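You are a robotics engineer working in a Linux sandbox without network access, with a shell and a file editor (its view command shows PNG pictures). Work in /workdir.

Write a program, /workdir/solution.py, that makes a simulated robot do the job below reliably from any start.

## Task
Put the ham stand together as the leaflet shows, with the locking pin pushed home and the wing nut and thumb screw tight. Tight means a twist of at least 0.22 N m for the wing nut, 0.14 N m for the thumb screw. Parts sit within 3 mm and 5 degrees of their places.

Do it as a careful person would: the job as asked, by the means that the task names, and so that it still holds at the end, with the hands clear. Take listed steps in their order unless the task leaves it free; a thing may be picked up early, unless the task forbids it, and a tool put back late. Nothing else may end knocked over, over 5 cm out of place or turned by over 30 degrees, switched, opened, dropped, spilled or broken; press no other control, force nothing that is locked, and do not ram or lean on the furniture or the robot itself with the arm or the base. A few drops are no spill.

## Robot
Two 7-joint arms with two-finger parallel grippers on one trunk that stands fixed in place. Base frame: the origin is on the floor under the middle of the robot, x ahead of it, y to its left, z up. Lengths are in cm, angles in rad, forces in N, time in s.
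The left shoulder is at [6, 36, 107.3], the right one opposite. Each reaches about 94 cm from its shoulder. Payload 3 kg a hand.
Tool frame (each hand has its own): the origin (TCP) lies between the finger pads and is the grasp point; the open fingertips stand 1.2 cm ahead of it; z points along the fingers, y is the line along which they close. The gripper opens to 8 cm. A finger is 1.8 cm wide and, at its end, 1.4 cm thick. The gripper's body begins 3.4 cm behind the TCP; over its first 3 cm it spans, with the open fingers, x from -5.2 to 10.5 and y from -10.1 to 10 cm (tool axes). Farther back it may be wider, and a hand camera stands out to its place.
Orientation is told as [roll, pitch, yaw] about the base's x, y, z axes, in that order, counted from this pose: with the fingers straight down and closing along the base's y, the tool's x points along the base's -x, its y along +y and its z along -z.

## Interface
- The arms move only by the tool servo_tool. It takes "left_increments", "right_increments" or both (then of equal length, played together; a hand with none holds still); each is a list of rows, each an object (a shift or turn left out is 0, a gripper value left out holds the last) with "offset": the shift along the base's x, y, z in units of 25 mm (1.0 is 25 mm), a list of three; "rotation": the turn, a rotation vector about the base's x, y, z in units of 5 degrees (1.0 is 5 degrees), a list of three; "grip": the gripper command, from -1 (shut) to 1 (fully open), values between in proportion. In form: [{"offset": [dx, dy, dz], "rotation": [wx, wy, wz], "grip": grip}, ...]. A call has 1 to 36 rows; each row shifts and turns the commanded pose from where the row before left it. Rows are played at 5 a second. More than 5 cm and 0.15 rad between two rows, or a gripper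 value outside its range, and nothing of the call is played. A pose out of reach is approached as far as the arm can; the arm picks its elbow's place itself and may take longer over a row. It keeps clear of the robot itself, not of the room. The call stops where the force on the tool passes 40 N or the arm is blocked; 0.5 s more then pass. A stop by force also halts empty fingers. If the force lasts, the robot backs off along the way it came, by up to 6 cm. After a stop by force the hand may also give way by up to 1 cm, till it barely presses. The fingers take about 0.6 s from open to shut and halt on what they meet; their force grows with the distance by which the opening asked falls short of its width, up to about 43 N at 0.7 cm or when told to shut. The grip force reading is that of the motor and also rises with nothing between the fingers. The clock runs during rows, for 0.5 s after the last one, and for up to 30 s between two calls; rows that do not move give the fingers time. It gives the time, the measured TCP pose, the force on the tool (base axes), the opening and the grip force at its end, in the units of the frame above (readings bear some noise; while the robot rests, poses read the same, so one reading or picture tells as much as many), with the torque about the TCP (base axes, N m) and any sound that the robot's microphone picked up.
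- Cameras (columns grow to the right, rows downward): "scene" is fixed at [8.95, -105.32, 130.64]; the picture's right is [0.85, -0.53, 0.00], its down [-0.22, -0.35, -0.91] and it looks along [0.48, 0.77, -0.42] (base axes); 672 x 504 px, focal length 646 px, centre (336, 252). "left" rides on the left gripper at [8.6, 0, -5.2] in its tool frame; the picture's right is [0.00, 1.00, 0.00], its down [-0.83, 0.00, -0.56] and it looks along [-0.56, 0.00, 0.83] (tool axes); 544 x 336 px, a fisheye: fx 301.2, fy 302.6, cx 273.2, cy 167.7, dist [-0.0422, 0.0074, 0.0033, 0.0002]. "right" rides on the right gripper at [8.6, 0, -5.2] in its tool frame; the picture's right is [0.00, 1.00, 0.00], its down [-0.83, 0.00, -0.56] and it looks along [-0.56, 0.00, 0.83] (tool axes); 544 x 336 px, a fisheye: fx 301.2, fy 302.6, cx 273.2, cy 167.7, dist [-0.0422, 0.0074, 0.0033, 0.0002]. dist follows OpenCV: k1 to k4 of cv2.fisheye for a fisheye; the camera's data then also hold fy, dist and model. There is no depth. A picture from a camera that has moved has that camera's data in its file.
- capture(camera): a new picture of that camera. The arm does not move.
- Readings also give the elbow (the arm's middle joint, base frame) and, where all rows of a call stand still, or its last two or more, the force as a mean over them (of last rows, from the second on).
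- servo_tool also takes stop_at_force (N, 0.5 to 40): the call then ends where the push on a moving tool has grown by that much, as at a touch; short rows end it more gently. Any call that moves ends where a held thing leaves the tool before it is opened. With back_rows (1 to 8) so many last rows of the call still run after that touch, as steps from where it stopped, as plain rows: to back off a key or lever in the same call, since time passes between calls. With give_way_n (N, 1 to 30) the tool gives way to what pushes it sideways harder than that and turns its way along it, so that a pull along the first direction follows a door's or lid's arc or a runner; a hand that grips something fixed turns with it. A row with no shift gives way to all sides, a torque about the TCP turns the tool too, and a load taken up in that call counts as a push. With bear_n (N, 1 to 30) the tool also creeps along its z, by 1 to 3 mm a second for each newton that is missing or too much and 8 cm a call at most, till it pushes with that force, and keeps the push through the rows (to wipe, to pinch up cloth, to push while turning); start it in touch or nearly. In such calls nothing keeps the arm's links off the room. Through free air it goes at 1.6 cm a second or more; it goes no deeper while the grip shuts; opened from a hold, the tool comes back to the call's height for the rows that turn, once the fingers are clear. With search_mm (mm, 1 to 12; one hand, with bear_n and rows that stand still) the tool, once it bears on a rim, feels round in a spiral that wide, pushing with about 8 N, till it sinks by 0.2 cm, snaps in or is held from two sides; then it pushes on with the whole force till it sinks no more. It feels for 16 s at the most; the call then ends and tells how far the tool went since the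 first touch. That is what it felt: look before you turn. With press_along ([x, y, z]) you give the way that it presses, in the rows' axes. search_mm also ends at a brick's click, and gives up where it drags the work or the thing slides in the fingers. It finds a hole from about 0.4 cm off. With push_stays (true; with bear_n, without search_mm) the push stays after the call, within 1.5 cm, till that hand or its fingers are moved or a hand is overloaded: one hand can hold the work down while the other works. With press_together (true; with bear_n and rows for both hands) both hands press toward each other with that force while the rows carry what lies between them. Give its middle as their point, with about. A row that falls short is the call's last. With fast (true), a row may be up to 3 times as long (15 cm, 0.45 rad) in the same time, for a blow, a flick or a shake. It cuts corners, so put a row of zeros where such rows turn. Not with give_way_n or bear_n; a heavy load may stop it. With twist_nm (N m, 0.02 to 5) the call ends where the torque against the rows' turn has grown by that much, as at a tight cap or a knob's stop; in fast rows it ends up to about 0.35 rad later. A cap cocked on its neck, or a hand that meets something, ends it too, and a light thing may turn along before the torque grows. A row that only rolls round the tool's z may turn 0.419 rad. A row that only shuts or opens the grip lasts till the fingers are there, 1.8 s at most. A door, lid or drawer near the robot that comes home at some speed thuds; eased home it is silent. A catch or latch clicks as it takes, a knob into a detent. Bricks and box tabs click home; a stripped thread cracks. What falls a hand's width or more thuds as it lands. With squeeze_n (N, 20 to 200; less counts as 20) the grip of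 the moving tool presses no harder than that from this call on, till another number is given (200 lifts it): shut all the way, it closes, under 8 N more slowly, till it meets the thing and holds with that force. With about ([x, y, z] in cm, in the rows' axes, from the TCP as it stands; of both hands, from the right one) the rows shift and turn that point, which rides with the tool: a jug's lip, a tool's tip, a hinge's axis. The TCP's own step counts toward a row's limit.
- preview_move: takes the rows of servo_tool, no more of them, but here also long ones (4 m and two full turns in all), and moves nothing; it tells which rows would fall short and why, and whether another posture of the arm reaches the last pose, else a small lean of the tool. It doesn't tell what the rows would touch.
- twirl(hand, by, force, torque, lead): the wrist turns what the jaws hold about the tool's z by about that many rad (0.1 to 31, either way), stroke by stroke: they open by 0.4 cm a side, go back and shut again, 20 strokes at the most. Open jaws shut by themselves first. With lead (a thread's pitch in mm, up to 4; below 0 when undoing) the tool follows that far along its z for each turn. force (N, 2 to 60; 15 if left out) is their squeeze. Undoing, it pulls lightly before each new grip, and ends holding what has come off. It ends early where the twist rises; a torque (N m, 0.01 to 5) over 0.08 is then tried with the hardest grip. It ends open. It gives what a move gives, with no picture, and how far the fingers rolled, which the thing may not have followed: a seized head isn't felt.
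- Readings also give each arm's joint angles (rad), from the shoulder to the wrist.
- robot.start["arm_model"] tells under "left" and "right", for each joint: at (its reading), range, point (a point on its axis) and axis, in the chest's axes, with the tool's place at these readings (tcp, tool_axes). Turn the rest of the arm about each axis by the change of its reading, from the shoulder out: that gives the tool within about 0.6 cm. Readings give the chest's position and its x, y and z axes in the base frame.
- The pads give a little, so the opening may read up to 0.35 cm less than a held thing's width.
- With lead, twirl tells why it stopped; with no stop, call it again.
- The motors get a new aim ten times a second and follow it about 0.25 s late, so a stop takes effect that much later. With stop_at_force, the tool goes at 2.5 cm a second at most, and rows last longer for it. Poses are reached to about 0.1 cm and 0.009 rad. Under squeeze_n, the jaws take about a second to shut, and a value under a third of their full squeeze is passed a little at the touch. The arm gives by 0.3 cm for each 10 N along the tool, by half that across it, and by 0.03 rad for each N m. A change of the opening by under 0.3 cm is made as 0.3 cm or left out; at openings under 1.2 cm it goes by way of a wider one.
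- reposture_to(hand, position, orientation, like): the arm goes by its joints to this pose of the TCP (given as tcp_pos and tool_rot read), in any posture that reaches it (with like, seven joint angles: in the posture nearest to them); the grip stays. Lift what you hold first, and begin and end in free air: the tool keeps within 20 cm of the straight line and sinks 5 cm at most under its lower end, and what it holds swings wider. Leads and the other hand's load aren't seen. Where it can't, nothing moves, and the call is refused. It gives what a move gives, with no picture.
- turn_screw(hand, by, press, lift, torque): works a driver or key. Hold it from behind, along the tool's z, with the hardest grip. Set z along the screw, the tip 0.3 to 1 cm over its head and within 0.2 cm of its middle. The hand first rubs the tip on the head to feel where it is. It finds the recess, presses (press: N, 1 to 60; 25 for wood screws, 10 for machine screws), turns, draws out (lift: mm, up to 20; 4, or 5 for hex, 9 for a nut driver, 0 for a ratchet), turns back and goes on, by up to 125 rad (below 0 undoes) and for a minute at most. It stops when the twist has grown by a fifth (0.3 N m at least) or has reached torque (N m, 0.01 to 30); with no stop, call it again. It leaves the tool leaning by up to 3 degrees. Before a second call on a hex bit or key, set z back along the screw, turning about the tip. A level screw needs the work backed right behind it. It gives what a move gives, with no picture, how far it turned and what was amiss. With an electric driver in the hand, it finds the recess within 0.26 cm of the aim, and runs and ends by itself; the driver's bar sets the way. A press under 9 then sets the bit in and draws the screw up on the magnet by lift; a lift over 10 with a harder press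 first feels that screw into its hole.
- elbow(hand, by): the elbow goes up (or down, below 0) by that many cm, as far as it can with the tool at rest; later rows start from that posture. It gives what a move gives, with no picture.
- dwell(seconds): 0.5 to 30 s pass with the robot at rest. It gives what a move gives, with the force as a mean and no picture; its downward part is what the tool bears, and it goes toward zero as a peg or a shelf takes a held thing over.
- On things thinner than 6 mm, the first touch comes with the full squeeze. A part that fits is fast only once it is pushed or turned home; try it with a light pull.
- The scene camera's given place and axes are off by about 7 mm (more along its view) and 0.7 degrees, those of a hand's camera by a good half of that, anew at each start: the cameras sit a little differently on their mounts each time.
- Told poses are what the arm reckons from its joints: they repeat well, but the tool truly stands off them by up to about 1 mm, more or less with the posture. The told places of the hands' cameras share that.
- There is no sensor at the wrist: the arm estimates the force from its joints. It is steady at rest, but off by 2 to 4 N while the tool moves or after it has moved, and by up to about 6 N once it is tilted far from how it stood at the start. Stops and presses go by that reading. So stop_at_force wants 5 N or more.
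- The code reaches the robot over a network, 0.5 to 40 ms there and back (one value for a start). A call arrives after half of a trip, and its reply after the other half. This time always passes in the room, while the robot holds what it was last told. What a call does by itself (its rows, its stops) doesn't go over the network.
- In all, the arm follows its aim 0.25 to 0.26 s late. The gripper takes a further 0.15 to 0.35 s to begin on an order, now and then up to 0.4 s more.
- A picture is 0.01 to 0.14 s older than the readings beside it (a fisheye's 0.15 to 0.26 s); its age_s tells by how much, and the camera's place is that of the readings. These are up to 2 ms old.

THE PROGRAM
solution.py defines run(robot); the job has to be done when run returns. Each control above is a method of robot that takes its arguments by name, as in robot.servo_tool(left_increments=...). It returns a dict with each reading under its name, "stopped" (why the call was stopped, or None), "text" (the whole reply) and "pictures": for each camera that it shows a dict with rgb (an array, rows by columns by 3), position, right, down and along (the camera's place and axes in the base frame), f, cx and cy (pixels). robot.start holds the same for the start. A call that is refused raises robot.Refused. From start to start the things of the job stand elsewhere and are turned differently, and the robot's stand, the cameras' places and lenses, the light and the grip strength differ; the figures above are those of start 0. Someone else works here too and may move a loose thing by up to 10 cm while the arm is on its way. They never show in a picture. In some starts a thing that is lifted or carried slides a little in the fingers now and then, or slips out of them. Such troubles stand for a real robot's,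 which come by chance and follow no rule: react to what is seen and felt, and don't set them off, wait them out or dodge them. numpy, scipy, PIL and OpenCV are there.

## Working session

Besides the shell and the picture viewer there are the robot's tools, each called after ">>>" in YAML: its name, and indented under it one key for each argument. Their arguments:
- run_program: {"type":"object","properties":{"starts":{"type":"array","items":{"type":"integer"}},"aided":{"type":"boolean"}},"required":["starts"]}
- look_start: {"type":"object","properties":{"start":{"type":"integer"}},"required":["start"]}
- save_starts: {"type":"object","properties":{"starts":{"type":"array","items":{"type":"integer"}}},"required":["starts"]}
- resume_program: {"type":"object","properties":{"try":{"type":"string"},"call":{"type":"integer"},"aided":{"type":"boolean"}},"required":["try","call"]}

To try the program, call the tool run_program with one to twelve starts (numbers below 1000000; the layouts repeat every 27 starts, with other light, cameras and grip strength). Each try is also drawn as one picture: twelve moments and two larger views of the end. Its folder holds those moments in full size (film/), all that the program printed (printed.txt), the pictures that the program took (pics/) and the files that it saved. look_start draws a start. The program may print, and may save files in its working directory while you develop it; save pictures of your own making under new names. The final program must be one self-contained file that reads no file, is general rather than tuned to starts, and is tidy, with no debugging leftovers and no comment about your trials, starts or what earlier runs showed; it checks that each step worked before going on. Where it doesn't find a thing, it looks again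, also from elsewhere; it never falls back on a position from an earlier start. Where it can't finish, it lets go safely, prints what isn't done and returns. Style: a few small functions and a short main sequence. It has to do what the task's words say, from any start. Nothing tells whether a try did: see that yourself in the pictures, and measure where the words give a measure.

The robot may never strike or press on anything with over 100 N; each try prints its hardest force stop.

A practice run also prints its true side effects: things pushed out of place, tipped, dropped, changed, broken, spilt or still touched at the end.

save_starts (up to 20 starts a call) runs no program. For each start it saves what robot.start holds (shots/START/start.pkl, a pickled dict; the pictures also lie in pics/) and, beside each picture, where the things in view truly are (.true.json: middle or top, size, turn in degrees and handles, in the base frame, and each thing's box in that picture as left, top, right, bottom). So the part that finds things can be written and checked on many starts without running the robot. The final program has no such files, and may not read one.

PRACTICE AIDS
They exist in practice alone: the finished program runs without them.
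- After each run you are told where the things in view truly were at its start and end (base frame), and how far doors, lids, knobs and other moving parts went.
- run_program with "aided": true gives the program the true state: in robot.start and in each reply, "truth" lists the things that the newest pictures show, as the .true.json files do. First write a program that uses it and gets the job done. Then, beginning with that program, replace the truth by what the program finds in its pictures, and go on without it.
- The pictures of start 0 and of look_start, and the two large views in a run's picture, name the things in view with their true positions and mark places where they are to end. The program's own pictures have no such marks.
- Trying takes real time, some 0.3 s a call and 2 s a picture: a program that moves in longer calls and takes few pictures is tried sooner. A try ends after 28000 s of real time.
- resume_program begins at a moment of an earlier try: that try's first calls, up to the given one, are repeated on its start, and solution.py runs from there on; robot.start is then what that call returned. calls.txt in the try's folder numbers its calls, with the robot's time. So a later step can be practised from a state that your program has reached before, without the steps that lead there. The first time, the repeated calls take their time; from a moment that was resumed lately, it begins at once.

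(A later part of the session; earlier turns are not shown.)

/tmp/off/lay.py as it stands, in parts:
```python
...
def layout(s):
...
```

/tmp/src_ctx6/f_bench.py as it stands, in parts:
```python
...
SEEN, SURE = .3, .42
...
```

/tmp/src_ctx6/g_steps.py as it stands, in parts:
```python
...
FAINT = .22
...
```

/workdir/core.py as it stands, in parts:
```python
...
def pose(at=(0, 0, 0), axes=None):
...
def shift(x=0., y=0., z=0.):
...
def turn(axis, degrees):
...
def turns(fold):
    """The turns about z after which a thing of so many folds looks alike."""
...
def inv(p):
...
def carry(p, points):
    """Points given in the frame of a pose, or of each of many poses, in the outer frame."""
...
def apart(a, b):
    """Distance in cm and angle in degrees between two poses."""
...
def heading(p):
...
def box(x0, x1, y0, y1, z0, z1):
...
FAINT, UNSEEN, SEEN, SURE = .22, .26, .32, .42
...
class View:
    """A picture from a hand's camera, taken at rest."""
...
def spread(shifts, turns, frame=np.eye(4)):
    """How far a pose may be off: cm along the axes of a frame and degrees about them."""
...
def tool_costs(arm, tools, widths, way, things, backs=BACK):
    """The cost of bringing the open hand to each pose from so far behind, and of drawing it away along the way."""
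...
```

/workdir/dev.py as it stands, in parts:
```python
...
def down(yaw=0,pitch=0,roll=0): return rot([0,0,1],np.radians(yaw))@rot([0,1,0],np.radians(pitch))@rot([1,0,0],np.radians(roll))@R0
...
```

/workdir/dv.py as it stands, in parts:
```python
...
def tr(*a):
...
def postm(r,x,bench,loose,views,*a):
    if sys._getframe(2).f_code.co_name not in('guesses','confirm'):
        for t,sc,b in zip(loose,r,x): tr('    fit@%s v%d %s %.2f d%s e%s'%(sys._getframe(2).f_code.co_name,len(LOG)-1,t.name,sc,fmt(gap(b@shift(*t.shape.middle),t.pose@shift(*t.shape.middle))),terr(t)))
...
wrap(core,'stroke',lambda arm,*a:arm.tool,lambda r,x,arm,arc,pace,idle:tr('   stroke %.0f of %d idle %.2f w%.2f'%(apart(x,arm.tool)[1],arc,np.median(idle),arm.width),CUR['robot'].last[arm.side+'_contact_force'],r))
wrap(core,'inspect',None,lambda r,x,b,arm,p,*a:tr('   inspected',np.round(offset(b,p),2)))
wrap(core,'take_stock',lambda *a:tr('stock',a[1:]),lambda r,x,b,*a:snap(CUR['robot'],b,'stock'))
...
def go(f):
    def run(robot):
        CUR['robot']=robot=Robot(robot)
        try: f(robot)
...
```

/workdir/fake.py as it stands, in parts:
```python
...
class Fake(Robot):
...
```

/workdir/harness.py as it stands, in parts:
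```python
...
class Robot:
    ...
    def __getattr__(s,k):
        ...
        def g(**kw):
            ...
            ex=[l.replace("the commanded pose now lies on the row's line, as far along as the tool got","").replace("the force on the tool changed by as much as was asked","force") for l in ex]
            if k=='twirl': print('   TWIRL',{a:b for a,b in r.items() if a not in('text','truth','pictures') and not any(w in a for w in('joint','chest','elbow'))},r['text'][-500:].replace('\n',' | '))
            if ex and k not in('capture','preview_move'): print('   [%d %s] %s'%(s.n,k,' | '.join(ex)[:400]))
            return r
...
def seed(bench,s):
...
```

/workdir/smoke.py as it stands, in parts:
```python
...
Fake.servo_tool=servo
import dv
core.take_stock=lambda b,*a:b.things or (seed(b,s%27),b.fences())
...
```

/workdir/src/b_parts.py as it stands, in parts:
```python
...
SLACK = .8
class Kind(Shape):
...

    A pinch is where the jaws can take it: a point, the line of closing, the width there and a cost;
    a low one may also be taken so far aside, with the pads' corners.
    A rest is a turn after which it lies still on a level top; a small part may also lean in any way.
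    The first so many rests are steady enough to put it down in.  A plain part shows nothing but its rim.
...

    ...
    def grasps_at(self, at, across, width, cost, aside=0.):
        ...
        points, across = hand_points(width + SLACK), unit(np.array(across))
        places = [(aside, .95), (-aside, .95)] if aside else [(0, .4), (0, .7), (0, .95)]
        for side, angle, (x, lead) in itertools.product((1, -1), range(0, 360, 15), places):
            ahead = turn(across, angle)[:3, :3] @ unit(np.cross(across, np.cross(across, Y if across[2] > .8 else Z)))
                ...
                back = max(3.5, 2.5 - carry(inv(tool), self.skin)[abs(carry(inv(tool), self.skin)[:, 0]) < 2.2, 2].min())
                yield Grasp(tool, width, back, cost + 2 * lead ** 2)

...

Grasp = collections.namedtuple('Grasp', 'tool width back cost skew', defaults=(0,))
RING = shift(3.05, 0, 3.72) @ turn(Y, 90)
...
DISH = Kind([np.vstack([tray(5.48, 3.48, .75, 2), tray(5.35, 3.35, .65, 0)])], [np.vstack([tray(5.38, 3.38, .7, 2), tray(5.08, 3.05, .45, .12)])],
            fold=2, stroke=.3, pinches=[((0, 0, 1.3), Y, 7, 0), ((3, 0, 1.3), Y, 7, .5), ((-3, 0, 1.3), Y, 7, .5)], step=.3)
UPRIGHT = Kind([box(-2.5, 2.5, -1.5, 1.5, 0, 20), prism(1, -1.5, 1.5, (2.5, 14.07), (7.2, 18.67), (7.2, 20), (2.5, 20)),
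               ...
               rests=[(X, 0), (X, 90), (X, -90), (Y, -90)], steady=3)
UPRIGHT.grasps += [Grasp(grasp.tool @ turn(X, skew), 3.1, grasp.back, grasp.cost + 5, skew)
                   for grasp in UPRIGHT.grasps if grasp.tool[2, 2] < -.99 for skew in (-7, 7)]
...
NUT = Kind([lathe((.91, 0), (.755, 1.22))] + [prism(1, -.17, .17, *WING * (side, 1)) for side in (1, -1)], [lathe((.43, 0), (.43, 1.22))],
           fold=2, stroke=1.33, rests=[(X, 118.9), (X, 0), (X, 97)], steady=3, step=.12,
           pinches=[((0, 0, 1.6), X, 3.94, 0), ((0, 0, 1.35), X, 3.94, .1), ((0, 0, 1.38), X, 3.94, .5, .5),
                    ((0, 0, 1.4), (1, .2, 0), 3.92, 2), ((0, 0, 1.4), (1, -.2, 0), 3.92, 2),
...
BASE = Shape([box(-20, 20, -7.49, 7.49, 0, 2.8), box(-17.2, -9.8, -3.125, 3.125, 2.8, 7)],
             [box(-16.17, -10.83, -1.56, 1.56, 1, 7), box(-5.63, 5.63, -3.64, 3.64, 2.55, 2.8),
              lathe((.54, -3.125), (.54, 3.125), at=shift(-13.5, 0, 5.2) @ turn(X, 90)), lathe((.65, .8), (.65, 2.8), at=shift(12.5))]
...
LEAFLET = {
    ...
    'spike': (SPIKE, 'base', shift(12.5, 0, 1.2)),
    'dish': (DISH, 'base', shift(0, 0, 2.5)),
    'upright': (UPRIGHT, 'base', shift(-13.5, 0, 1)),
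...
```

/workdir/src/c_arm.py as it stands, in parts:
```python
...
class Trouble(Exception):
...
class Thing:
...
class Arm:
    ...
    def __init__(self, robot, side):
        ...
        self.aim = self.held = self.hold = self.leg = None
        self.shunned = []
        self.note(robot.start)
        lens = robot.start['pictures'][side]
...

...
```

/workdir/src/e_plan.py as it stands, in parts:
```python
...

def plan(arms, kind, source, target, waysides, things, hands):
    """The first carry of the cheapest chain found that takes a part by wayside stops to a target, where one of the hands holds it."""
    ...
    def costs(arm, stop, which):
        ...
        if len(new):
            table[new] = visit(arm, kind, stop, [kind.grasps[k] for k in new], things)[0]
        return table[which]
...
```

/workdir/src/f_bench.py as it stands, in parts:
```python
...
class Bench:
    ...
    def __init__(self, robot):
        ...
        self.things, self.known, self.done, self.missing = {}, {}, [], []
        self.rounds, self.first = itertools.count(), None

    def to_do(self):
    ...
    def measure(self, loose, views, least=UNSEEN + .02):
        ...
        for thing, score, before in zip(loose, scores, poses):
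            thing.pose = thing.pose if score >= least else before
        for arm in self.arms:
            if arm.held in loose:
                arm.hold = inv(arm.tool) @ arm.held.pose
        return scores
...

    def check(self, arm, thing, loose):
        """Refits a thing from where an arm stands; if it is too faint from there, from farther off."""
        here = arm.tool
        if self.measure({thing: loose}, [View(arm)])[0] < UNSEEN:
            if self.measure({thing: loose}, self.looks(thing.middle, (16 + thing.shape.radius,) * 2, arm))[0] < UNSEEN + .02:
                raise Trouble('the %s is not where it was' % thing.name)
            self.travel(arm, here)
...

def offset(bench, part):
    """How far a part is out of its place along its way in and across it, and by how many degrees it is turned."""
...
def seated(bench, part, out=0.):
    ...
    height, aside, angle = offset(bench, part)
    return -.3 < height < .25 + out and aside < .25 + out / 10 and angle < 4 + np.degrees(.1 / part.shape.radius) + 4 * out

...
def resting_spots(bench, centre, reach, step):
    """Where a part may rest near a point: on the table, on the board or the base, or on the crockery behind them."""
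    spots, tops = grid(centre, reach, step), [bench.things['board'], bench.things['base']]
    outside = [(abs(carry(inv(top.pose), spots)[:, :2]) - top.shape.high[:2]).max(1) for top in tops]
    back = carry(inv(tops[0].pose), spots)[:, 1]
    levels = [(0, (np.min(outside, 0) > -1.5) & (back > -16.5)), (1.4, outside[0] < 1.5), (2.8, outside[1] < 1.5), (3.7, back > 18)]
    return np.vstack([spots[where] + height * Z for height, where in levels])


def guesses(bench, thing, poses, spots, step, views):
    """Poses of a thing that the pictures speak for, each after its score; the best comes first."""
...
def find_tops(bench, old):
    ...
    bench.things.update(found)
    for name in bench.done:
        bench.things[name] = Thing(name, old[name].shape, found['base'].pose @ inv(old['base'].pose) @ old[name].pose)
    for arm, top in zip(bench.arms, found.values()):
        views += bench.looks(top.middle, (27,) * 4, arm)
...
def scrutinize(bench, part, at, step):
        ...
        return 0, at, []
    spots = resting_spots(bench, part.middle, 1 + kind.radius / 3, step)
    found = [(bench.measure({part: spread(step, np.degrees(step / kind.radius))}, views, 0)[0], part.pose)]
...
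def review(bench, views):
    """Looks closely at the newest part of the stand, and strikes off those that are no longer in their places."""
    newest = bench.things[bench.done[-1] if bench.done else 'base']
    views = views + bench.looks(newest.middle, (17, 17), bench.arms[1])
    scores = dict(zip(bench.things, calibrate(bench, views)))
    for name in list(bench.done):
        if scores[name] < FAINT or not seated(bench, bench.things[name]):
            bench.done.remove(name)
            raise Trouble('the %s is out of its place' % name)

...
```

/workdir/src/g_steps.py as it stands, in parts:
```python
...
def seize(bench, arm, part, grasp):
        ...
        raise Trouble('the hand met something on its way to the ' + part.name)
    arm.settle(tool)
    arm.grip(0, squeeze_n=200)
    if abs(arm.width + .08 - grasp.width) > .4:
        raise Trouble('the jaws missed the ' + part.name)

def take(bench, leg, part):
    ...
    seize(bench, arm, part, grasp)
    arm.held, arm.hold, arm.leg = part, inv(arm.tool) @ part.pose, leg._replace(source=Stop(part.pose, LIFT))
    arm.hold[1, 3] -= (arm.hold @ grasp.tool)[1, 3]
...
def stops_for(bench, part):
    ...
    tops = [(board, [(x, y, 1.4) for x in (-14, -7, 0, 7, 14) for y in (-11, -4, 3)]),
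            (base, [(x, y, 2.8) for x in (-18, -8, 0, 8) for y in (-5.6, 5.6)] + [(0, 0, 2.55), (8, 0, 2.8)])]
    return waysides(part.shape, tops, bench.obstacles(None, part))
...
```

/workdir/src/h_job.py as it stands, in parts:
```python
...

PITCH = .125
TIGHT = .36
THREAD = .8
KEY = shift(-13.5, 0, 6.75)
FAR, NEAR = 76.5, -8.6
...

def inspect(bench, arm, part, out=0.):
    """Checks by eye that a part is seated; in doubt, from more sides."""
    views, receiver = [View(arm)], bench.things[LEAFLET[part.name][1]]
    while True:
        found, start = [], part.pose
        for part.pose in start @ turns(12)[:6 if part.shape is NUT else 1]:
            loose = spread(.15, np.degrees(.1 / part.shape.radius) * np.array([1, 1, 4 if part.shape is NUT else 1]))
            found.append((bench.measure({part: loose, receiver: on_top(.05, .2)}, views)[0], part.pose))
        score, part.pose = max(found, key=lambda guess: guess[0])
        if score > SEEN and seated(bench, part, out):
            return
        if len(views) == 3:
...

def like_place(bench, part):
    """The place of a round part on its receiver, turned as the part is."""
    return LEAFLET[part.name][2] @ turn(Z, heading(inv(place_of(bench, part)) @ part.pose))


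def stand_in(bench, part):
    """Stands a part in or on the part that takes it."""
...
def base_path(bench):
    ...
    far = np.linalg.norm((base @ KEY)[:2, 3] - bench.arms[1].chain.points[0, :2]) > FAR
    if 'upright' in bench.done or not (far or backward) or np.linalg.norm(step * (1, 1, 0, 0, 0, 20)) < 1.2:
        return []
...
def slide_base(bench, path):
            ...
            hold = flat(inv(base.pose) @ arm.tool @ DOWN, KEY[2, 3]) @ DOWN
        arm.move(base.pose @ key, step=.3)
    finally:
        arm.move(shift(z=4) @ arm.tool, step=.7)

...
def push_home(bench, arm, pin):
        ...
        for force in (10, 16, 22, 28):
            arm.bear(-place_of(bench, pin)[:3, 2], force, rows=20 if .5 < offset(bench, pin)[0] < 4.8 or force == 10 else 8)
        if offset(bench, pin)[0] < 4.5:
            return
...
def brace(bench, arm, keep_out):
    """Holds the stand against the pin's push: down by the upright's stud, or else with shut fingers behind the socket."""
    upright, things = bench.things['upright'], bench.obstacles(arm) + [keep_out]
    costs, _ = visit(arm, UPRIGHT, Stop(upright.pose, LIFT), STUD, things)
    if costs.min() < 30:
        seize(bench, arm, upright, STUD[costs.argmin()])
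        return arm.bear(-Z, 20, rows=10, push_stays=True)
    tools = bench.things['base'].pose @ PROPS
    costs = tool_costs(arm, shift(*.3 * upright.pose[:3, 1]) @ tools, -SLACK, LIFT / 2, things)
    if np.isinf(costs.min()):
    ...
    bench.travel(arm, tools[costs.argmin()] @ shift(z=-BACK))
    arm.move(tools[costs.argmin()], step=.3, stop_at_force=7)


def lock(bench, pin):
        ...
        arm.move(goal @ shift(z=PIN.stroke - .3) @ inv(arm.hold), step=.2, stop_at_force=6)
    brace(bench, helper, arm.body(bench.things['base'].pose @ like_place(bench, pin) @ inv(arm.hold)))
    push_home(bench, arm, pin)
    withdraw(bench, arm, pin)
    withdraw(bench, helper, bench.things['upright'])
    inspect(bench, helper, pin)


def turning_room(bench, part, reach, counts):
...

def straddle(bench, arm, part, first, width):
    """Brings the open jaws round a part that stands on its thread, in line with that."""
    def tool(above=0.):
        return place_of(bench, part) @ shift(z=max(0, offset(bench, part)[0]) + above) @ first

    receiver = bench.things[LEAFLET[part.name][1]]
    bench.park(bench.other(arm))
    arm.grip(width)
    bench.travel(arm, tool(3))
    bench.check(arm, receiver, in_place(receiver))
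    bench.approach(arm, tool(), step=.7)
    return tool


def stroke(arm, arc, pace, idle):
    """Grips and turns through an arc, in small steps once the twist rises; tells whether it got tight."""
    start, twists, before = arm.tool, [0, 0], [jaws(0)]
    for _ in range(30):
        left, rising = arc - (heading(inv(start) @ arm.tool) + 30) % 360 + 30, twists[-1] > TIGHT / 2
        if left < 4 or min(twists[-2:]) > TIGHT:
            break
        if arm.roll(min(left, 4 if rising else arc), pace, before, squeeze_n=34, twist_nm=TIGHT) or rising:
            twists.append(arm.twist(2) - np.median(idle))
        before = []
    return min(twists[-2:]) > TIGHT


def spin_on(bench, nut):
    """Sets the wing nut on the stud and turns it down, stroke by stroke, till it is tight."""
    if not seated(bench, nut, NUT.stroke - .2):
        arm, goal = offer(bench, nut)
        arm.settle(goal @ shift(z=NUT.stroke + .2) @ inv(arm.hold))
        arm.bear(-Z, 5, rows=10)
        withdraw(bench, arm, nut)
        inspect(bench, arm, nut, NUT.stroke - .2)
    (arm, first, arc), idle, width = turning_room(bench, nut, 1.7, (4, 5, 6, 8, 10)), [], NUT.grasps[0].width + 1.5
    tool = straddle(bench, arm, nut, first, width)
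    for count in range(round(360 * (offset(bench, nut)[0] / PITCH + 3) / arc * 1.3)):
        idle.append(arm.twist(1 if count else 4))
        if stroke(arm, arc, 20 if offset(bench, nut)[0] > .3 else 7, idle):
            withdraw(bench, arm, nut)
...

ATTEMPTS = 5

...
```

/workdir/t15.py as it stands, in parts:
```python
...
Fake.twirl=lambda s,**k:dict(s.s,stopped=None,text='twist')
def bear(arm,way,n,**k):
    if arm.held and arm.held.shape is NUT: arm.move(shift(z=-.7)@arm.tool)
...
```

```bash
cd /workdir; rm -rf /tmp/src_ctx9; cp -r src /tmp/src_ctx9; cat sub.py; cat > /tmp/p.py <<'E'
from sub import sub
sub('b_parts.py',
("""    a low one may also be taken so far aside, with the pads' corners.
""","""    a low one may also be taken so far aside, with the pads' corners.  The fingers sink a little deeper into a shallow grasp.
"""),
("""        places = [(aside, .95), (-aside, .95)] if aside else [(0, .4), (0, .7), (0, .95)]
""","""        places = [(aside, .95), (-aside, .95)] if aside else [(0, .4), (0, .7), (0, .95)][:3 - (0 < abs(across[1]) < .3)]
"""),
("yield Grasp(tool, width, back, cost + 2 * lead ** 2)","yield Grasp(tool, width, back, cost + 2 * lead ** 2, .2 * (lead > .9 and self.radius < 3))"),
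("'tool width back cost skew', defaults=(0,))","'tool width back cost sink skew', defaults=(0, 0))"),
("grasp.cost + 5, skew)","grasp.cost + 5, 0, skew)"),
("fold=2, stroke=.3, pinches","fold=2, stroke=.5, pinches"),
("box(-5.63, 5.63, -3.64, 3.64, 2.55, 2.8)","box(-5.63, 5.63, -3.64, 3.64, 2.32, 2.8)"),
("shift(0, 0, 2.5)),","shift(0, 0, 2.32)),"),
)
sub('c_arm.py',
("""        self.shunned = []
""","""        self.shunned = []
"""),
)
sub('f_bench.py',
("""        self.rounds, self.first = itertools.count(), None
""","""        self.rounds, self.first, self.slides = itertools.count(), None, 0
"""),
("""            thing.pose = thing.pose if score >= least else before
        for arm""","""            thing.pose = thing.pose if score >= least else before
            for part in [self.things[name] for name in self.done if thing.shape is BASE]:
                part.pose = thing.pose @ inv(before) @ part.pose
        for arm"""),
("""    def check(self, arm, thing, loose):
        \"\"\"Refits a thing from where an arm stands; if it is too faint from there, from farther off.\"\"\"
        here = arm.tool
        if self.measure({thing: loose}, [View(arm)])[0] < UNSEEN:
            if self.measure({thing: loose}, self.looks(thing.middle, (16 + thing.shape.radius,) * 2, arm))[0] < UNSEEN + .02:
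""","""    def check(self, arm, thing, loose):
        \"\"\"Refits a thing from where an arm stands; if it is too faint from there, from farther off.  The dark screw may stay faint.\"\"\"
        here, least = arm.tool, UNSEEN - .1 * (thing.shape is SCREW)
        if self.measure({thing: loose}, [View(arm)])[0] < least:
            if self.measure({thing: loose}, self.looks(thing.middle, (16 + thing.shape.radius,) * 2, arm))[0] < least + .02:
"""),
("""def offset(bench, part):""","""def like_place(bench, part):
    \"\"\"The place of a round part on its receiver, turned as the part is.\"\"\"
    return LEAFLET[part.name][2] @ turn(Z, heading(inv(place_of(bench, part)) @ part.pose))


def offset(bench, part):"""),
("return -.3 < height < .25 + out","return -.45 < height < .25 + out"),
("""    spots, tops = grid(centre, reach, step), [bench.things['board'], bench.things['base']]
    outside = [(abs(carry(inv(top.pose), spots)[:, :2]) - top.shape.high[:2]).max(1) for top in tops]
    back = carry(inv(tops[0].pose), spots)[:, 1]
    levels = [(0, (np.min(outside, 0) > -1.5) & (back > -16.5)), (1.4, outside[0] < 1.5), (2.8, outside[1] < 1.5), (3.7, back > 18)]
    return""","""    spots, tops = grid(centre, reach, step), [bench.things['board'], bench.things['base']]
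    bodies = [(top.pose, body.hull) for top in tops for body in top.shape.bodies]
    outside = np.array([np.maximum(local - hull.max_bound, hull.min_bound - local)[:, :2].max(1)
                        for at, hull in bodies for local in [carry(inv(at), spots)]])
    back = carry(inv(tops[0].pose), spots)[:, 1]
    levels = [(0, (outside.min(0) > -1.5) & (back > -16.5)), (3.7, back > 18)]
    levels += [(hull.max_bound[2], out < (1.5 if hull.min_bound[2] == 0 else .5)) for (_, hull), out in zip(bodies, outside)]
    return"""),
("""    for name in bench.done:
        bench.things[name] = Thing(name, old[name].shape, found['base'].pose @ inv(old['base'].pose) @ old[name].pose)
""","""    for name, (kind, receiver, place) in LEAFLET.items():
        if name in bench.done:
            spin = heading(inv(old[receiver].pose) @ old[name].pose) * (kind is NUT)
            bench.things[name] = Thing(name, kind, bench.things[receiver].pose @ place @ turn(Z, spin))
"""),
("resting_spots(bench, part.middle, 1 + kind.radius / 3, step)","resting_spots(bench, part.middle, 1.6 + kind.radius / 3, step)"),
("""    \"\"\"Looks closely at the newest part of the stand, and strikes off those that are no longer in their places.\"\"\"
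""","""    \"\"\"Looks closely at the newest part of the stand, and strikes off one that is no longer in its place, unless a later one locks it there.\"\"\"
"""),
("""    for name in list(bench.done):
        if scores[name] < FAINT or not seated(bench, bench.things[name]):
""","""    for name in list(bench.done):
        locked = name in ('upright', 'collar', 'washer') and max(bench.done, key=list(LEAFLET).index) != name
        if not locked and (scores[name] < FAINT or not seated(bench, bench.things[name])):
"""),
)
sub('g_steps.py',
("""    arm.settle(tool)
    arm.grip(0, squeeze_n=200)
""","""    arm.settle(tool)
    arm.move(tool @ shift(z=grasp.sink))
    arm.grip(0, squeeze_n=200)
"""),
("(0, 0, 2.55)","(0, 0, 2.32)"),
)
s=open('src/h_job.py').read()
a,b=s.index('def straddle'),s.index('STEPS = ')
s=s[:a]+'''def straddle(bench, arm, part, first, width):
    """Brings the open jaws round a part that stands on its thread."""
    def tool():
        return place_of(bench, part) @ shift(z=max(0, offset(bench, part)[0])) @ first

    receiver = bench.things[LEAFLET[part.name][1]]
    bench.park(bench.other(arm))
    arm.grip(width)
    bench.travel(arm, tool() @ shift(z=-3))
    bench.check(arm, receiver, in_place(receiver))
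    bench.approach(arm, tool(), step=.7)
    return tool


def wring(arm, torque):
    """Shuts the jaws and turns on in small steps; tells whether the twist has got up to a torque."""
    idle, twists = arm.twist(4), [0]
    arm.grip(0, squeeze_n=200)
    while len(twists) * 4 <= WRING + 4 and min(twists[-2:]) < torque:
        if arm.play([row_for(np.eye(4), turn(Z, -4))])['stopped']:
            break
        twists.append(arm.twist(2) - idle)
    return min(twists[-2:]) >= torque


def run_down(bench, nut):
    """Turns the wing nut down its stud, stroke by stroke, till it binds or should have."""
    arm, first, arc = turning_room(bench, nut, 1.7, (4, 5, 6, 8, 10))
    tool, left, stopped = straddle(bench, arm, nut, first, ASTRIDE), offset(bench, nut)[0], None
    while left > -.2 and not stopped:
        stopped = arm.roll(arc, 20 if left > .3 else 7, [jaws(0)], squeeze_n=34, twist_nm=BINDING)
        turned = (heading(inv(tool()) @ arm.tool) + 30) % 360 - 30
        left -= PITCH * arc / 360
        nut.pose = place_of(bench, nut) @ shift(z=max(left, 0))
        arm.roll(-turned, 22, [jaws(ASTRIDE)], [row_for(arm.tool @ turn(Z, -turned), tool())])
    withdraw(bench, arm, nut)
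    inspect(bench, arm, nut, NUT.stroke - .2)


def tighten(bench, nut):
    """Takes the wing nut where the jaws have the best purchase on it, leaning away from the collar if need be, and wrings it."""
    place, things = place_of(bench, nut), bench.obstacles(None, nut)
    spin, options = heading(inv(place) @ nut.pose), []
    for arm, (lag, width, cost), lean in itertools.product(bench.arms, PURCHASES, (0, 12, 24)):
        tools = np.array([shift(z=z) @ turn(Y, -lean) @ turn(Z, spin + side + lag) @ DOWN for z in (1.7, 2.1) for side in (90, -90)])
        costs = np.max([tool_costs(arm, place @ turn(Z, -yaw) @ tools, wide - SLACK, Z / 10, things)
                        for yaw, wide in ((0, ASTRIDE), (0, width), (WRING, width), (WRING, ASTRIDE))], 0)
        options.append((costs.min() + cost + lean / 8, arm, tools[costs.argmin()]))
    cost, arm, first = min(options, key=lambda option: option[0])
    if np.isinf(cost):
        raise Trouble('no hand has room to tighten the wing nut')
    straddle(bench, arm, nut, first, ASTRIDE)
    tight = wring(arm, NUT_TWIST)
    withdraw(bench, arm, nut)
    inspect(bench, arm, nut, 0 if tight else NUT.stroke - .2)
    return tight


def spin_on(bench, nut):
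    """Sets the wing nut on the stud and turns it down till it is tight."""
    if not seated(bench, nut, NUT.stroke - .2):
        arm, goal = offer(bench, nut)
        arm.settle(goal @ shift(z=NUT.stroke + .2) @ inv(arm.hold))
        arm.bear(-Z, 5, rows=10)
        withdraw(bench, arm, nut)
        inspect(bench, arm, nut, NUT.stroke - .2)
    run_down(bench, nut)
    if not any(tighten(bench, nut) for _ in range(4)):
        raise Trouble('the wing nut does not get tight')


def drive_in(bench, screw):
    """Stands the thumb screw in the collar's boss and turns it down till it is tight."""
    def twirl():
        stopped = arm.note(arm.robot.twirl(hand=arm.side, by=31, force=20, torque=SCREW_TWIST, lead=10 * PITCH))['stopped']
        arm.roll(min(0, arm.wrist_room()[1] - WRING - 10), 20)
        return stopped

    if not seated(bench, screw, THREAD + .3):
        arm, goal = offer(bench, screw)
        lower(arm, goal @ shift(z=THREAD), SCREW.stroke - THREAD)
        withdraw(bench, arm, screw)
        inspect(bench, arm, screw, THREAD + .3)
    arm, first, _ = turning_room(bench, screw, 3.6, (20,))
    straddle(bench, arm, screw, first @ turn(Z, 100), 4.2)
    if not any(twirl() and wring(arm, SCREW_TWIST) for _ in range(8)):
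        raise Trouble('the thumb screw does not get tight')
    screw.pose = place_of(bench, screw)
    withdraw(bench, arm, screw)
    inspect(bench, arm, screw)


'''+s[b:]
open('src/h_job.py','w').write(s)
sub('h_job.py',
("""PITCH = .125
TIGHT = .36
THREAD = .8
""","""PITCH, THREAD = .125, .8                            # how far the threads lead in a turn, and the screw's in all
BINDING, NUT_TWIST, SCREW_TWIST = .36, .42, .3      # N m
ASTRIDE, WRING = 5.4, 32                            # the opening round the wing nut, and the degrees of a last stroke
# Degrees by which the jaws lag behind the nut's wings, their width then and a cost: on the tips, behind the wings, on the hub.
PURCHASES = [(0, 3.9, 0), (8, 3.9, .5), (40, 1.5, 1), (55, 1.5, 1), (80, 1.5, 20), (105, 1.5, 25)]
"""),
('''def inspect(bench, arm, part, out=0.):
    """Checks by eye that a part is seated; in doubt, from more sides."""
    views, receiver = [View(arm)], bench.things[LEAFLET[part.name][1]]
    while True:
        found, start = [], part.pose
        for part.pose in start @ turns(12)[:6 if part.shape is NUT else 1]:
            loose = spread(.15, np.degrees(.1 / part.shape.radius) * np.array([1, 1, 4 if part.shape is NUT else 1]))
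            found.append((bench.measure({part: loose, receiver: on_top(.05, .2)}, views)[0], part.pose))
        score, part.pose = max(found, key=lambda guess: guess[0])
        if score > SEEN and seated(bench, part, out):
''','''def inspect(bench, arm, part, out=0., pushed=.05):
    """Checks by eye that a part is seated on its receiver, which may have been pushed so far; in doubt, from more sides."""
    views, receiver, nut = [View(arm)], bench.things[LEAFLET[part.name][1]], part.shape is NUT
    loose = spread((.12, .12, .2), (1, 1, 6)) if nut else spread(.15, np.degrees(.1 / part.shape.radius))
    while True:
        found, start = [], part.pose
        for part.pose in start @ turns(24)[:12 if nut else 1]:
            found.append((bench.measure({part: loose, receiver: on_top(pushed, 4 * pushed)}, views)[0], part.pose))
        score, part.pose = max(found, key=lambda guess: guess[0])
        if score > (SURE if nut else SEEN) and seated(bench, part, out):
'''),
('''def like_place(bench, part):
    """The place of a round part on its receiver, turned as the part is."""
    return LEAFLET[part.name][2] @ turn(Z, heading(inv(place_of(bench, part)) @ part.pose))


''',''),
("or not (far or backward) or np.linalg.norm(step * (1, 1, 0, 0, 0, 20)) < 1.2:","or bench.slides > 1 or not (far or backward) or np.linalg.norm(step * (1, 1, 0, 0, 0, 20)) < 3.5:"),
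("""        arm.move(base.pose @ key, step=.3)
    finally""","""        arm.move(base.pose @ key, step=.3)
        bench.slides += 1
    finally"""),
("""            arm.bear(-place_of(bench, pin)[:3, 2], force, rows=20 if .5 < offset(bench, pin)[0] < 4.8 or force == 10 else 8)
""","""            before = np.inf
            while -.3 < offset(bench, pin)[0] < before - .4:
                before = offset(bench, pin)[0]
                arm.bear(-place_of(bench, pin)[:3, 2], force, rows=6)
"""),
("""    withdraw(bench, arm, pin)
    withdraw(bench, helper, bench.things['upright'])
    inspect(bench, helper, pin)
""","""    withdraw(bench, arm, pin)
    helper.move(shift(z=.6) @ helper.tool, step=.2)
    withdraw(bench, helper, bench.things['upright'])
    inspect(bench, helper, pin, pushed=.25)
"""),
("ATTEMPTS = 5","ATTEMPTS = 7"),
)
E
PYTHONPATH=. python /tmp/p.py && python build.py && grep -n "stroke\|twist" dv.py t15.py | cut -c1-150
```

```text
def sub(p,*pairs):
    s=open('/workdir/src/'+p).read()
    for a,b in pairs:
        assert s.count(a)==1,(p,a[:60],s.count(a)); s=s.replace(a,b)
    open('/workdir/src/'+p,'w').write(s)
dv.py:32:wrap(Arm,'twist',None,lambda r,x,arm,n:n>1 and tr('   twist',n,round(r,2),arm.width))
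dv.py:33:wrap(core,'stroke',lambda arm,*a:arm.tool,lambda r,x,arm,arc,pace,idle:tr('   stroke %.0f of %d idle %.2f w%.2f'%(apart(x,arm.tool)[1],arc,np
t15.py:20:Fake.twirl=lambda s,**k:dict(s.s,stopped=None,text='twist')
t15.py:25:Arm.twist=lambda arm,n:1. if n==2 else 0
t15.py:28:    _roll(arm,min(deg,10) if CUR["strokes"]>2 else deg,*a,**k); b=CUR['bench']; p=b.things[CUR['name']]; CUR['strokes']+=deg>0
t15.py:29:    if CUR['strokes']>2: p.pose=place_of(b,p); return 'torque'
t15.py:37:        CUR.update(name=n,strokes=0)
```

```bash
cd /workdir; cat > /tmp/p.py <<'E'
from sub import sub
sub('f_bench.py',("for name in self.done if thing.shape is BASE]","for name in self.done if thing is self.things.get('base')]"))
sub('h_job.py',
("    helper.move(shift(z=.6) @ helper.tool, step=.2)\n","    if pressing:\n        helper.bear(-Z, 2, rows=4)\n"),
("    brace(bench, helper, arm.body","    pressing = brace(bench, helper, arm.body"),
("or else with shut fingers behind the socket.\"\"\"","or else with shut fingers behind the socket.\n\n    Tells whether the hand presses down.\n    \"\"\""),
("        return arm.bear(-Z, 20, rows=10, push_stays=True)\n","        arm.bear(-Z, 20, rows=10, push_stays=True)\n        return True\n"),
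("    arm.move(tools[costs.argmin()], step=.3, stop_at_force=7)\n","    arm.move(tools[costs.argmin()], step=.3, stop_at_force=7)\n    return False\n"),
("while -.3 < offset(bench, pin)[0]","while -.6 < offset(bench, pin)[0]"),
("while len(twists) * 4 <= WRING + 4 and","while len(twists) * 4 <= WRING and"),
)
s=open('dv.py').read()
a=s.index("wrap(core,'stroke'"); b=s.index("wrap(core,'inspect'")
s=s[:a]+'''def tyaw(w): return [(t['yaw'],t['centre'][2]) for t in CUR['robot'].last.get('truth') or [] if w in t['name']]
wrap(Arm,'roll',lambda arm,*a,**k:arm.tool,lambda r,x,arm,deg,*a,**k:deg>0 and tr('   stroke %.0f of %d w%.2f'%(apart(x,arm.tool)[1],deg,arm.width),CUR['robot'].last[arm.side+'_contact_force'],CUR['robot'].last[arm.side+'_wrist_torque'][2],tyaw('wing')))
wrap(core,'wring',lambda arm,t:tr('   wring',arm.side,'tilt %.0f heading %.0f'%(np.degrees(np.arccos(-arm.tool[2,2].clip(-1,1))),heading(arm.tool)+90),tyaw(CUR['tag'][:4])),lambda r,x,arm,t:tr('   wrung',r,tyaw(CUR['tag'][:4])))
wrap(Arm,'grip',None,lambda r,x,arm,w,**k:w==0 and tr('   shut',arm.side,arm.width,CUR['robot'].last[arm.side+'_finger_force'],CUR['robot'].last[arm.side+'_contact_force']))
'''+s[b:]
s=s.replace("tr('   twist',n,round(r,2),arm.width)","tr('   twist',n,round(r,2),arm.width,tyaw(CUR['tag'][:4]))").replace("lambda r,x,b,arm,p,*a:tr('   inspected'","lambda r,x,b,arm,p,*a,**k:tr('   inspected'")
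s=s.replace("CUR['robot']=robot=Robot(robot)","CUR['robot']=robot=Robot(robot); CUR['tag']='none'")
s=s.replace("if sys._getframe(2).f_code.co_name not in('guesses','confirm'):","if sys._getframe(2).f_code.co_name not in('guesses','confirm') and not(sys._getframe(2).f_code.co_name in('inspect','slide_base') and (any(t.shape is NUT for t in loose) or len(loose)==1) and r[0]<.42):")
open('dv.py','w').write(s)
s=open('harness.py').read()
a=s.index("            if k=='twirl'"); b=s.index("            if ex and k not in"); open('harness.py','w').write(s[:a]+s[b:])
s=open('t15.py').read()
s=s.replace("stopped=None,text='twist')","stopped='twist',text='twist')")
s=s.replace("if CUR['strokes']>2: p.pose=place_of(b,p); return 'torque'","if CUR['strokes']>2 and deg>0: return 'torque'")
s=s.replace("def bear(","""def _ins(b,arm,p,*a,**k):
    if p.shape is NUT and CUR['strokes']: p.pose=place_of(b,p)@turn(Z,CUR['spin'])
wrap('inspect',None,_ins)
wrap('wring',lambda arm,t:say('W%s%.0f'%(arm.side[0],tilt(arm))))
def bear(""").replace("CUR.update(name=n,strokes=0)","CUR.update(name=n,strokes=0,spin=float(os.environ.get('SPIN',rng.uniform(0,180))))")
open('t15.py','w').write(s)
s=open('fake.py').read().replace("stopped=None,text='twist')","stopped='twist',text='twist')"); open('fake.py','w').write(s)
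E
PYTHONPATH=. python /tmp/p.py && python build.py && cat > x10.py <<'E'
"which purchase for each heading of the nut"
from fake import *
import warnings; warnings.simplefilter('ignore')
class Stop_(Exception): pass
def strad(bench,arm,nut,first,w):
    spin=heading(inv(place_of(bench,nut))@nut.pose); y=first[:3,1]
    raise Stop_('%s%d/%d/%.1f'%(arm.side[0],round((np.degrees(np.arctan2(y[1],y[0]))-spin+20)%180-20),round(np.degrees(np.arccos(-first[2,2]))),first[2,3]))
core.straddle=strad
for s in map(int,sys.argv[1:]):
    robot=Fake(s); b=Bench(robot); seed(b,s); b.fences()
    p=base_path(b)
    if p: b.things['base'].pose=p[-1]
    for n in list(LEAFLET)[:9]: b.things[n].pose=place_of(b,b.things[n])
    nut=b.things['wing nut']; out=[]; t=time.time()
    for spin in range(0,180,15):
        nut.pose=place_of(b,nut)@turn(Z,spin)
        try: tighten(b,nut)
        except Exception as e: out.append(str(e)[:14])
    print(s,'%.1fs'%((time.time()-t)/12),' '.join(out))
E
OMP_NUM_THREADS=1 python x10.py 0 2 10 12 19 23 25
```

```text
0 4.5s l9/24/2.1 r55/12/2.1 r55/0/2.1 r55/0/2.1 r40/0/2.1 r8/0/2.1 r8/0/2.1 r0/0/2.1 r0/0/2.1 r0/0/2.1 r-1/12/2.1 l-1/24/2.1
2 3.1s r9/24/2.1 r55/12/2.1 r55/12/2.1 r40/12/2.1 r55/0/2.1 r0/12/2.1 r0/12/2.1 r0/12/2.1 r0/0/2.1 r0/0/2.1 r-1/12/2.1 r-1/24/2.1
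10 3.4s l56/12/1.7 l55/12/2.1 r55/0/2.1 r55/0/2.1 r40/0/2.1 r8/0/2.1 r8/0/2.1 r0/0/2.1 r0/0/2.1 r0/0/2.1 l-1/12/2.1 l8/12/2.1
12 2.9s r80/0/2.1 r80/0/2.1 r55/0/2.1 r40/0/2.1 r40/0/2.1 r8/0/2.1 r8/0/2.1 r0/0/2.1 r0/0/2.1 r0/0/2.1 r105/0/2.1 r105/0/2.1
19 4.9s l9/24/2.1 l55/12/2.1 r55/0/2.1 r40/0/2.1 r40/0/2.1 r8/0/2.1 r8/0/2.1 r0/0/2.1 r0/0/2.1 r0/0/2.1 r-1/12/2.1 l-1/24/2.1
23 2.8s r80/0/2.1 r80/0/2.1 r55/0/2.1 r55/0/2.1 r40/0/2.1 r8/0/2.1 r8/0/2.1 r0/0/2.1 r0/0/2.1 r0/0/2.1 r105/0/2.1 r105/0/2.1
25 3.3s r9/24/2.1 r55/12/2.1 r55/12/2.1 cannot convert r55/0/2.1 r0/12/2.1 r8/0/2.1 r0/0/2.1 r0/0/2.1 r0/0/2.1 r-1/12/2.1 r-1/24/2.1
```

```bash
cd /workdir; cat > /tmp/p.py <<'E'
from sub import sub
sub('h_job.py',
("""    for arm, (lag, width, cost), lean in itertools.product(bench.arms, PURCHASES, (0, 12, 24)):
        tools = np.array([shift(z=z) @ turn(Y, -lean) @ turn(Z, spin + side + lag) @ DOWN for z in (1.7, 2.1) for side in (90, -90)])
""","""    for arm, (lag, width, cost) in itertools.product(bench.arms, PURCHASES):
        tools = np.array([shift(z=2) @ turn(Y, -away) @ turn(X, aside) @ turn(Z, spin + side + lag) @ DOWN
                          for away in (0, 12, 24) for aside in (-24, -12, 0, 12, 24) for side in (90, -90)])
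"""),
("""        options.append((costs.min() + cost + lean / 8, arm, tools[costs.argmin()]))
""","""        options += zip(costs + cost + 6 * np.arccos(-tools[:, 2, 2].clip(-1, 1)), itertools.repeat(arm), tools)
"""))
E
PYTHONPATH=. python /tmp/p.py && python build.py; sed -i 's/np.arccos(-first\[2,2\])/np.arccos(min(1,-first[2,2]))/; s|/%.1f'"'"'%(arm|%.0s'"'"'%(arm|' x10.py; OMP_NUM_THREADS=1 python x10.py 0 2 10 12 23 25; python - <<'E'
from harness import *
for s in range(27):
    T=layout(s); k=(T['base'].pose@KEY)[:2,3]; print(s,'%.0f/%.0f'%(np.linalg.norm(k-(6,-36)),np.linalg.norm(k-(6,36))),end='; ')
E
```

```text
0 3.6s l9/24 r55/12 r55/0 r55/0 r40/0 r0/12 r8/0 r0/0 r0/0 r-1/12 r-1/12 l7/24
2 2.5s r9/24 r55/12 r55/12 r40/12 r55/0 r0/12 r0/12 r0/12 r0/0 r-1/12 r-1/12 r7/24
10 2.7s l57/17 l55/12 r55/0 r55/0 r40/0 r8/0 r8/0 r0/0 r0/0 r0/0 l-1/12 l1/33
12 2.6s l57/17 r55/12 r55/0 r40/0 r40/0 r8/0 r8/0 r0/0 r0/0 r0/0 l1/17 l1/33
23 2.5s l57/17 l55/12 r55/0 r55/0 r40/0 r8/0 r8/0 r0/0 r0/0 r0/0 l1/17 l1/33
25 2.2s r9/24 r55/12 r55/12 r55/0 r55/0 r0/12 r8/0 r0/0 r0/0 r-1/12 r-1/12 r7/24
0 67/67; 1 66/85; 2 62/91; 3 70/83; 4 55/82; 5 67/79; 6 72/81; 7 68/87; 8 73/78; 9 69/83; 10 75/77; 11 70/80; 12 74/81; 13 71/70; 14 61/78; 15 68/82; 16 71/80; 17 73/73; 18 62/78; 19 77/82; 20 58/79; 21 75/74; 22 67/91; 23 75/80; 24 62/74; 25 66/102; 26 68/88; 
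```

```bash
cd /workdir; cat > /tmp/p.py <<'E'
from sub import sub
sub('e_plan.py',
("""def plan(arms, kind""","""def righted(grasp):
    \"\"\"A skew grasp as it is once the jaws have squared the part up.\"\"\"
    return grasp._replace(tool=grasp.tool @ turn(X, -grasp.skew), skew=0) if grasp.skew else grasp


def plan(arms, kind"""),
("[kind.grasps[k] for k in new], things)","[kind.grasps[k] if stop is source else righted(kind.grasps[k]) for k in new], things)"))
sub('g_steps.py',("leg._replace(source=Stop(part.pose, LIFT))","leg._replace(source=Stop(part.pose, LIFT), grasp=righted(grasp))"))
E
PYTHONPATH=. python /tmp/p.py && python build.py; (OMP_NUM_THREADS=1 timeout 560 python t15.py all 23 2 3 > /tmp/o1.txt 2>&1 &  OMP_NUM_THREADS=1 timeout 560 python t15.py all 10 6 > /tmp/o2.txt 2>&1; wait); cat /tmp/o1.txt /tmp/o2.txt; sed -i 's/^import dv$/import dv\nArm.twist=lambda a,n:float(n==2)/' smoke.py; OMP_NUM_THREADS=1 timeout 200 python smoke.py 0 | tail -8
```

```text
Traceback (most recent call last):
  File "/workdir/t15.py", line 50, in <module>
    install(bench,n)
    ~~~~~~~^^^^^^^^^
  File "/workdir/core.py", line 1694, in install
    STEPS.get(LEAFLET[name][0], stand_in)(bench, bench.things[name])
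    ~~~~~~~~~~~~~~~~~~~~~~~~~~~~~~~~~~~~~^^^^^^^^^^^^^^^^^^^^^^^^^^^
  File "/workdir/core.py", line 1418, in stand_in
    inspect(bench, arm, part)
    ~~~~~~~^^^^^^^^^^^^^^^^^^
  File "/workdir/t15.py", line 11, in g
    return post and post(r,*a,**k) or r
                    ~~~~^^^^^^^^^^
  File "/workdir/t15.py", line 22, in _ins
    if p.shape is NUT and CUR['strokes']: p.pose=place_of(b,p)@turn(Z,CUR['spin'])
       ^^^^^^^
AttributeError: 'Arm' object has no attribute 'shape'
Traceback (most recent call last):
  File "/workdir/t15.py", line 50, in <module>
    install(bench,n)
    ~~~~~~~^^^^^^^^^
  File "/workdir/core.py", line 1694, in install
    STEPS.get(LEAFLET[name][0], stand_in)(bench, bench.things[name])
    ~~~~~~~~~~~~~~~~~~~~~~~~~~~~~~~~~~~~~^^^^^^^^^^^^^^^^^^^^^^^^^^^
  File "/workdir/core.py", line 1418, in stand_in
    inspect(bench, arm, part)
    ~~~~~~~^^^^^^^^^^^^^^^^^^
  File "/workdir/t15.py", line 11, in g
    return post and post(r,*a,**k) or r
                    ~~~~^^^^^^^^^^
  File "/workdir/t15.py", line 22, in _ins
    if p.shape is NUT and CUR['strokes']: p.pose=place_of(b,p)@turn(Z,CUR['spin'])
       ^^^^^^^
AttributeError: 'Arm' object has no attribute 'shape'
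437 The ham stand is together.
437 clock 0 real 54
```

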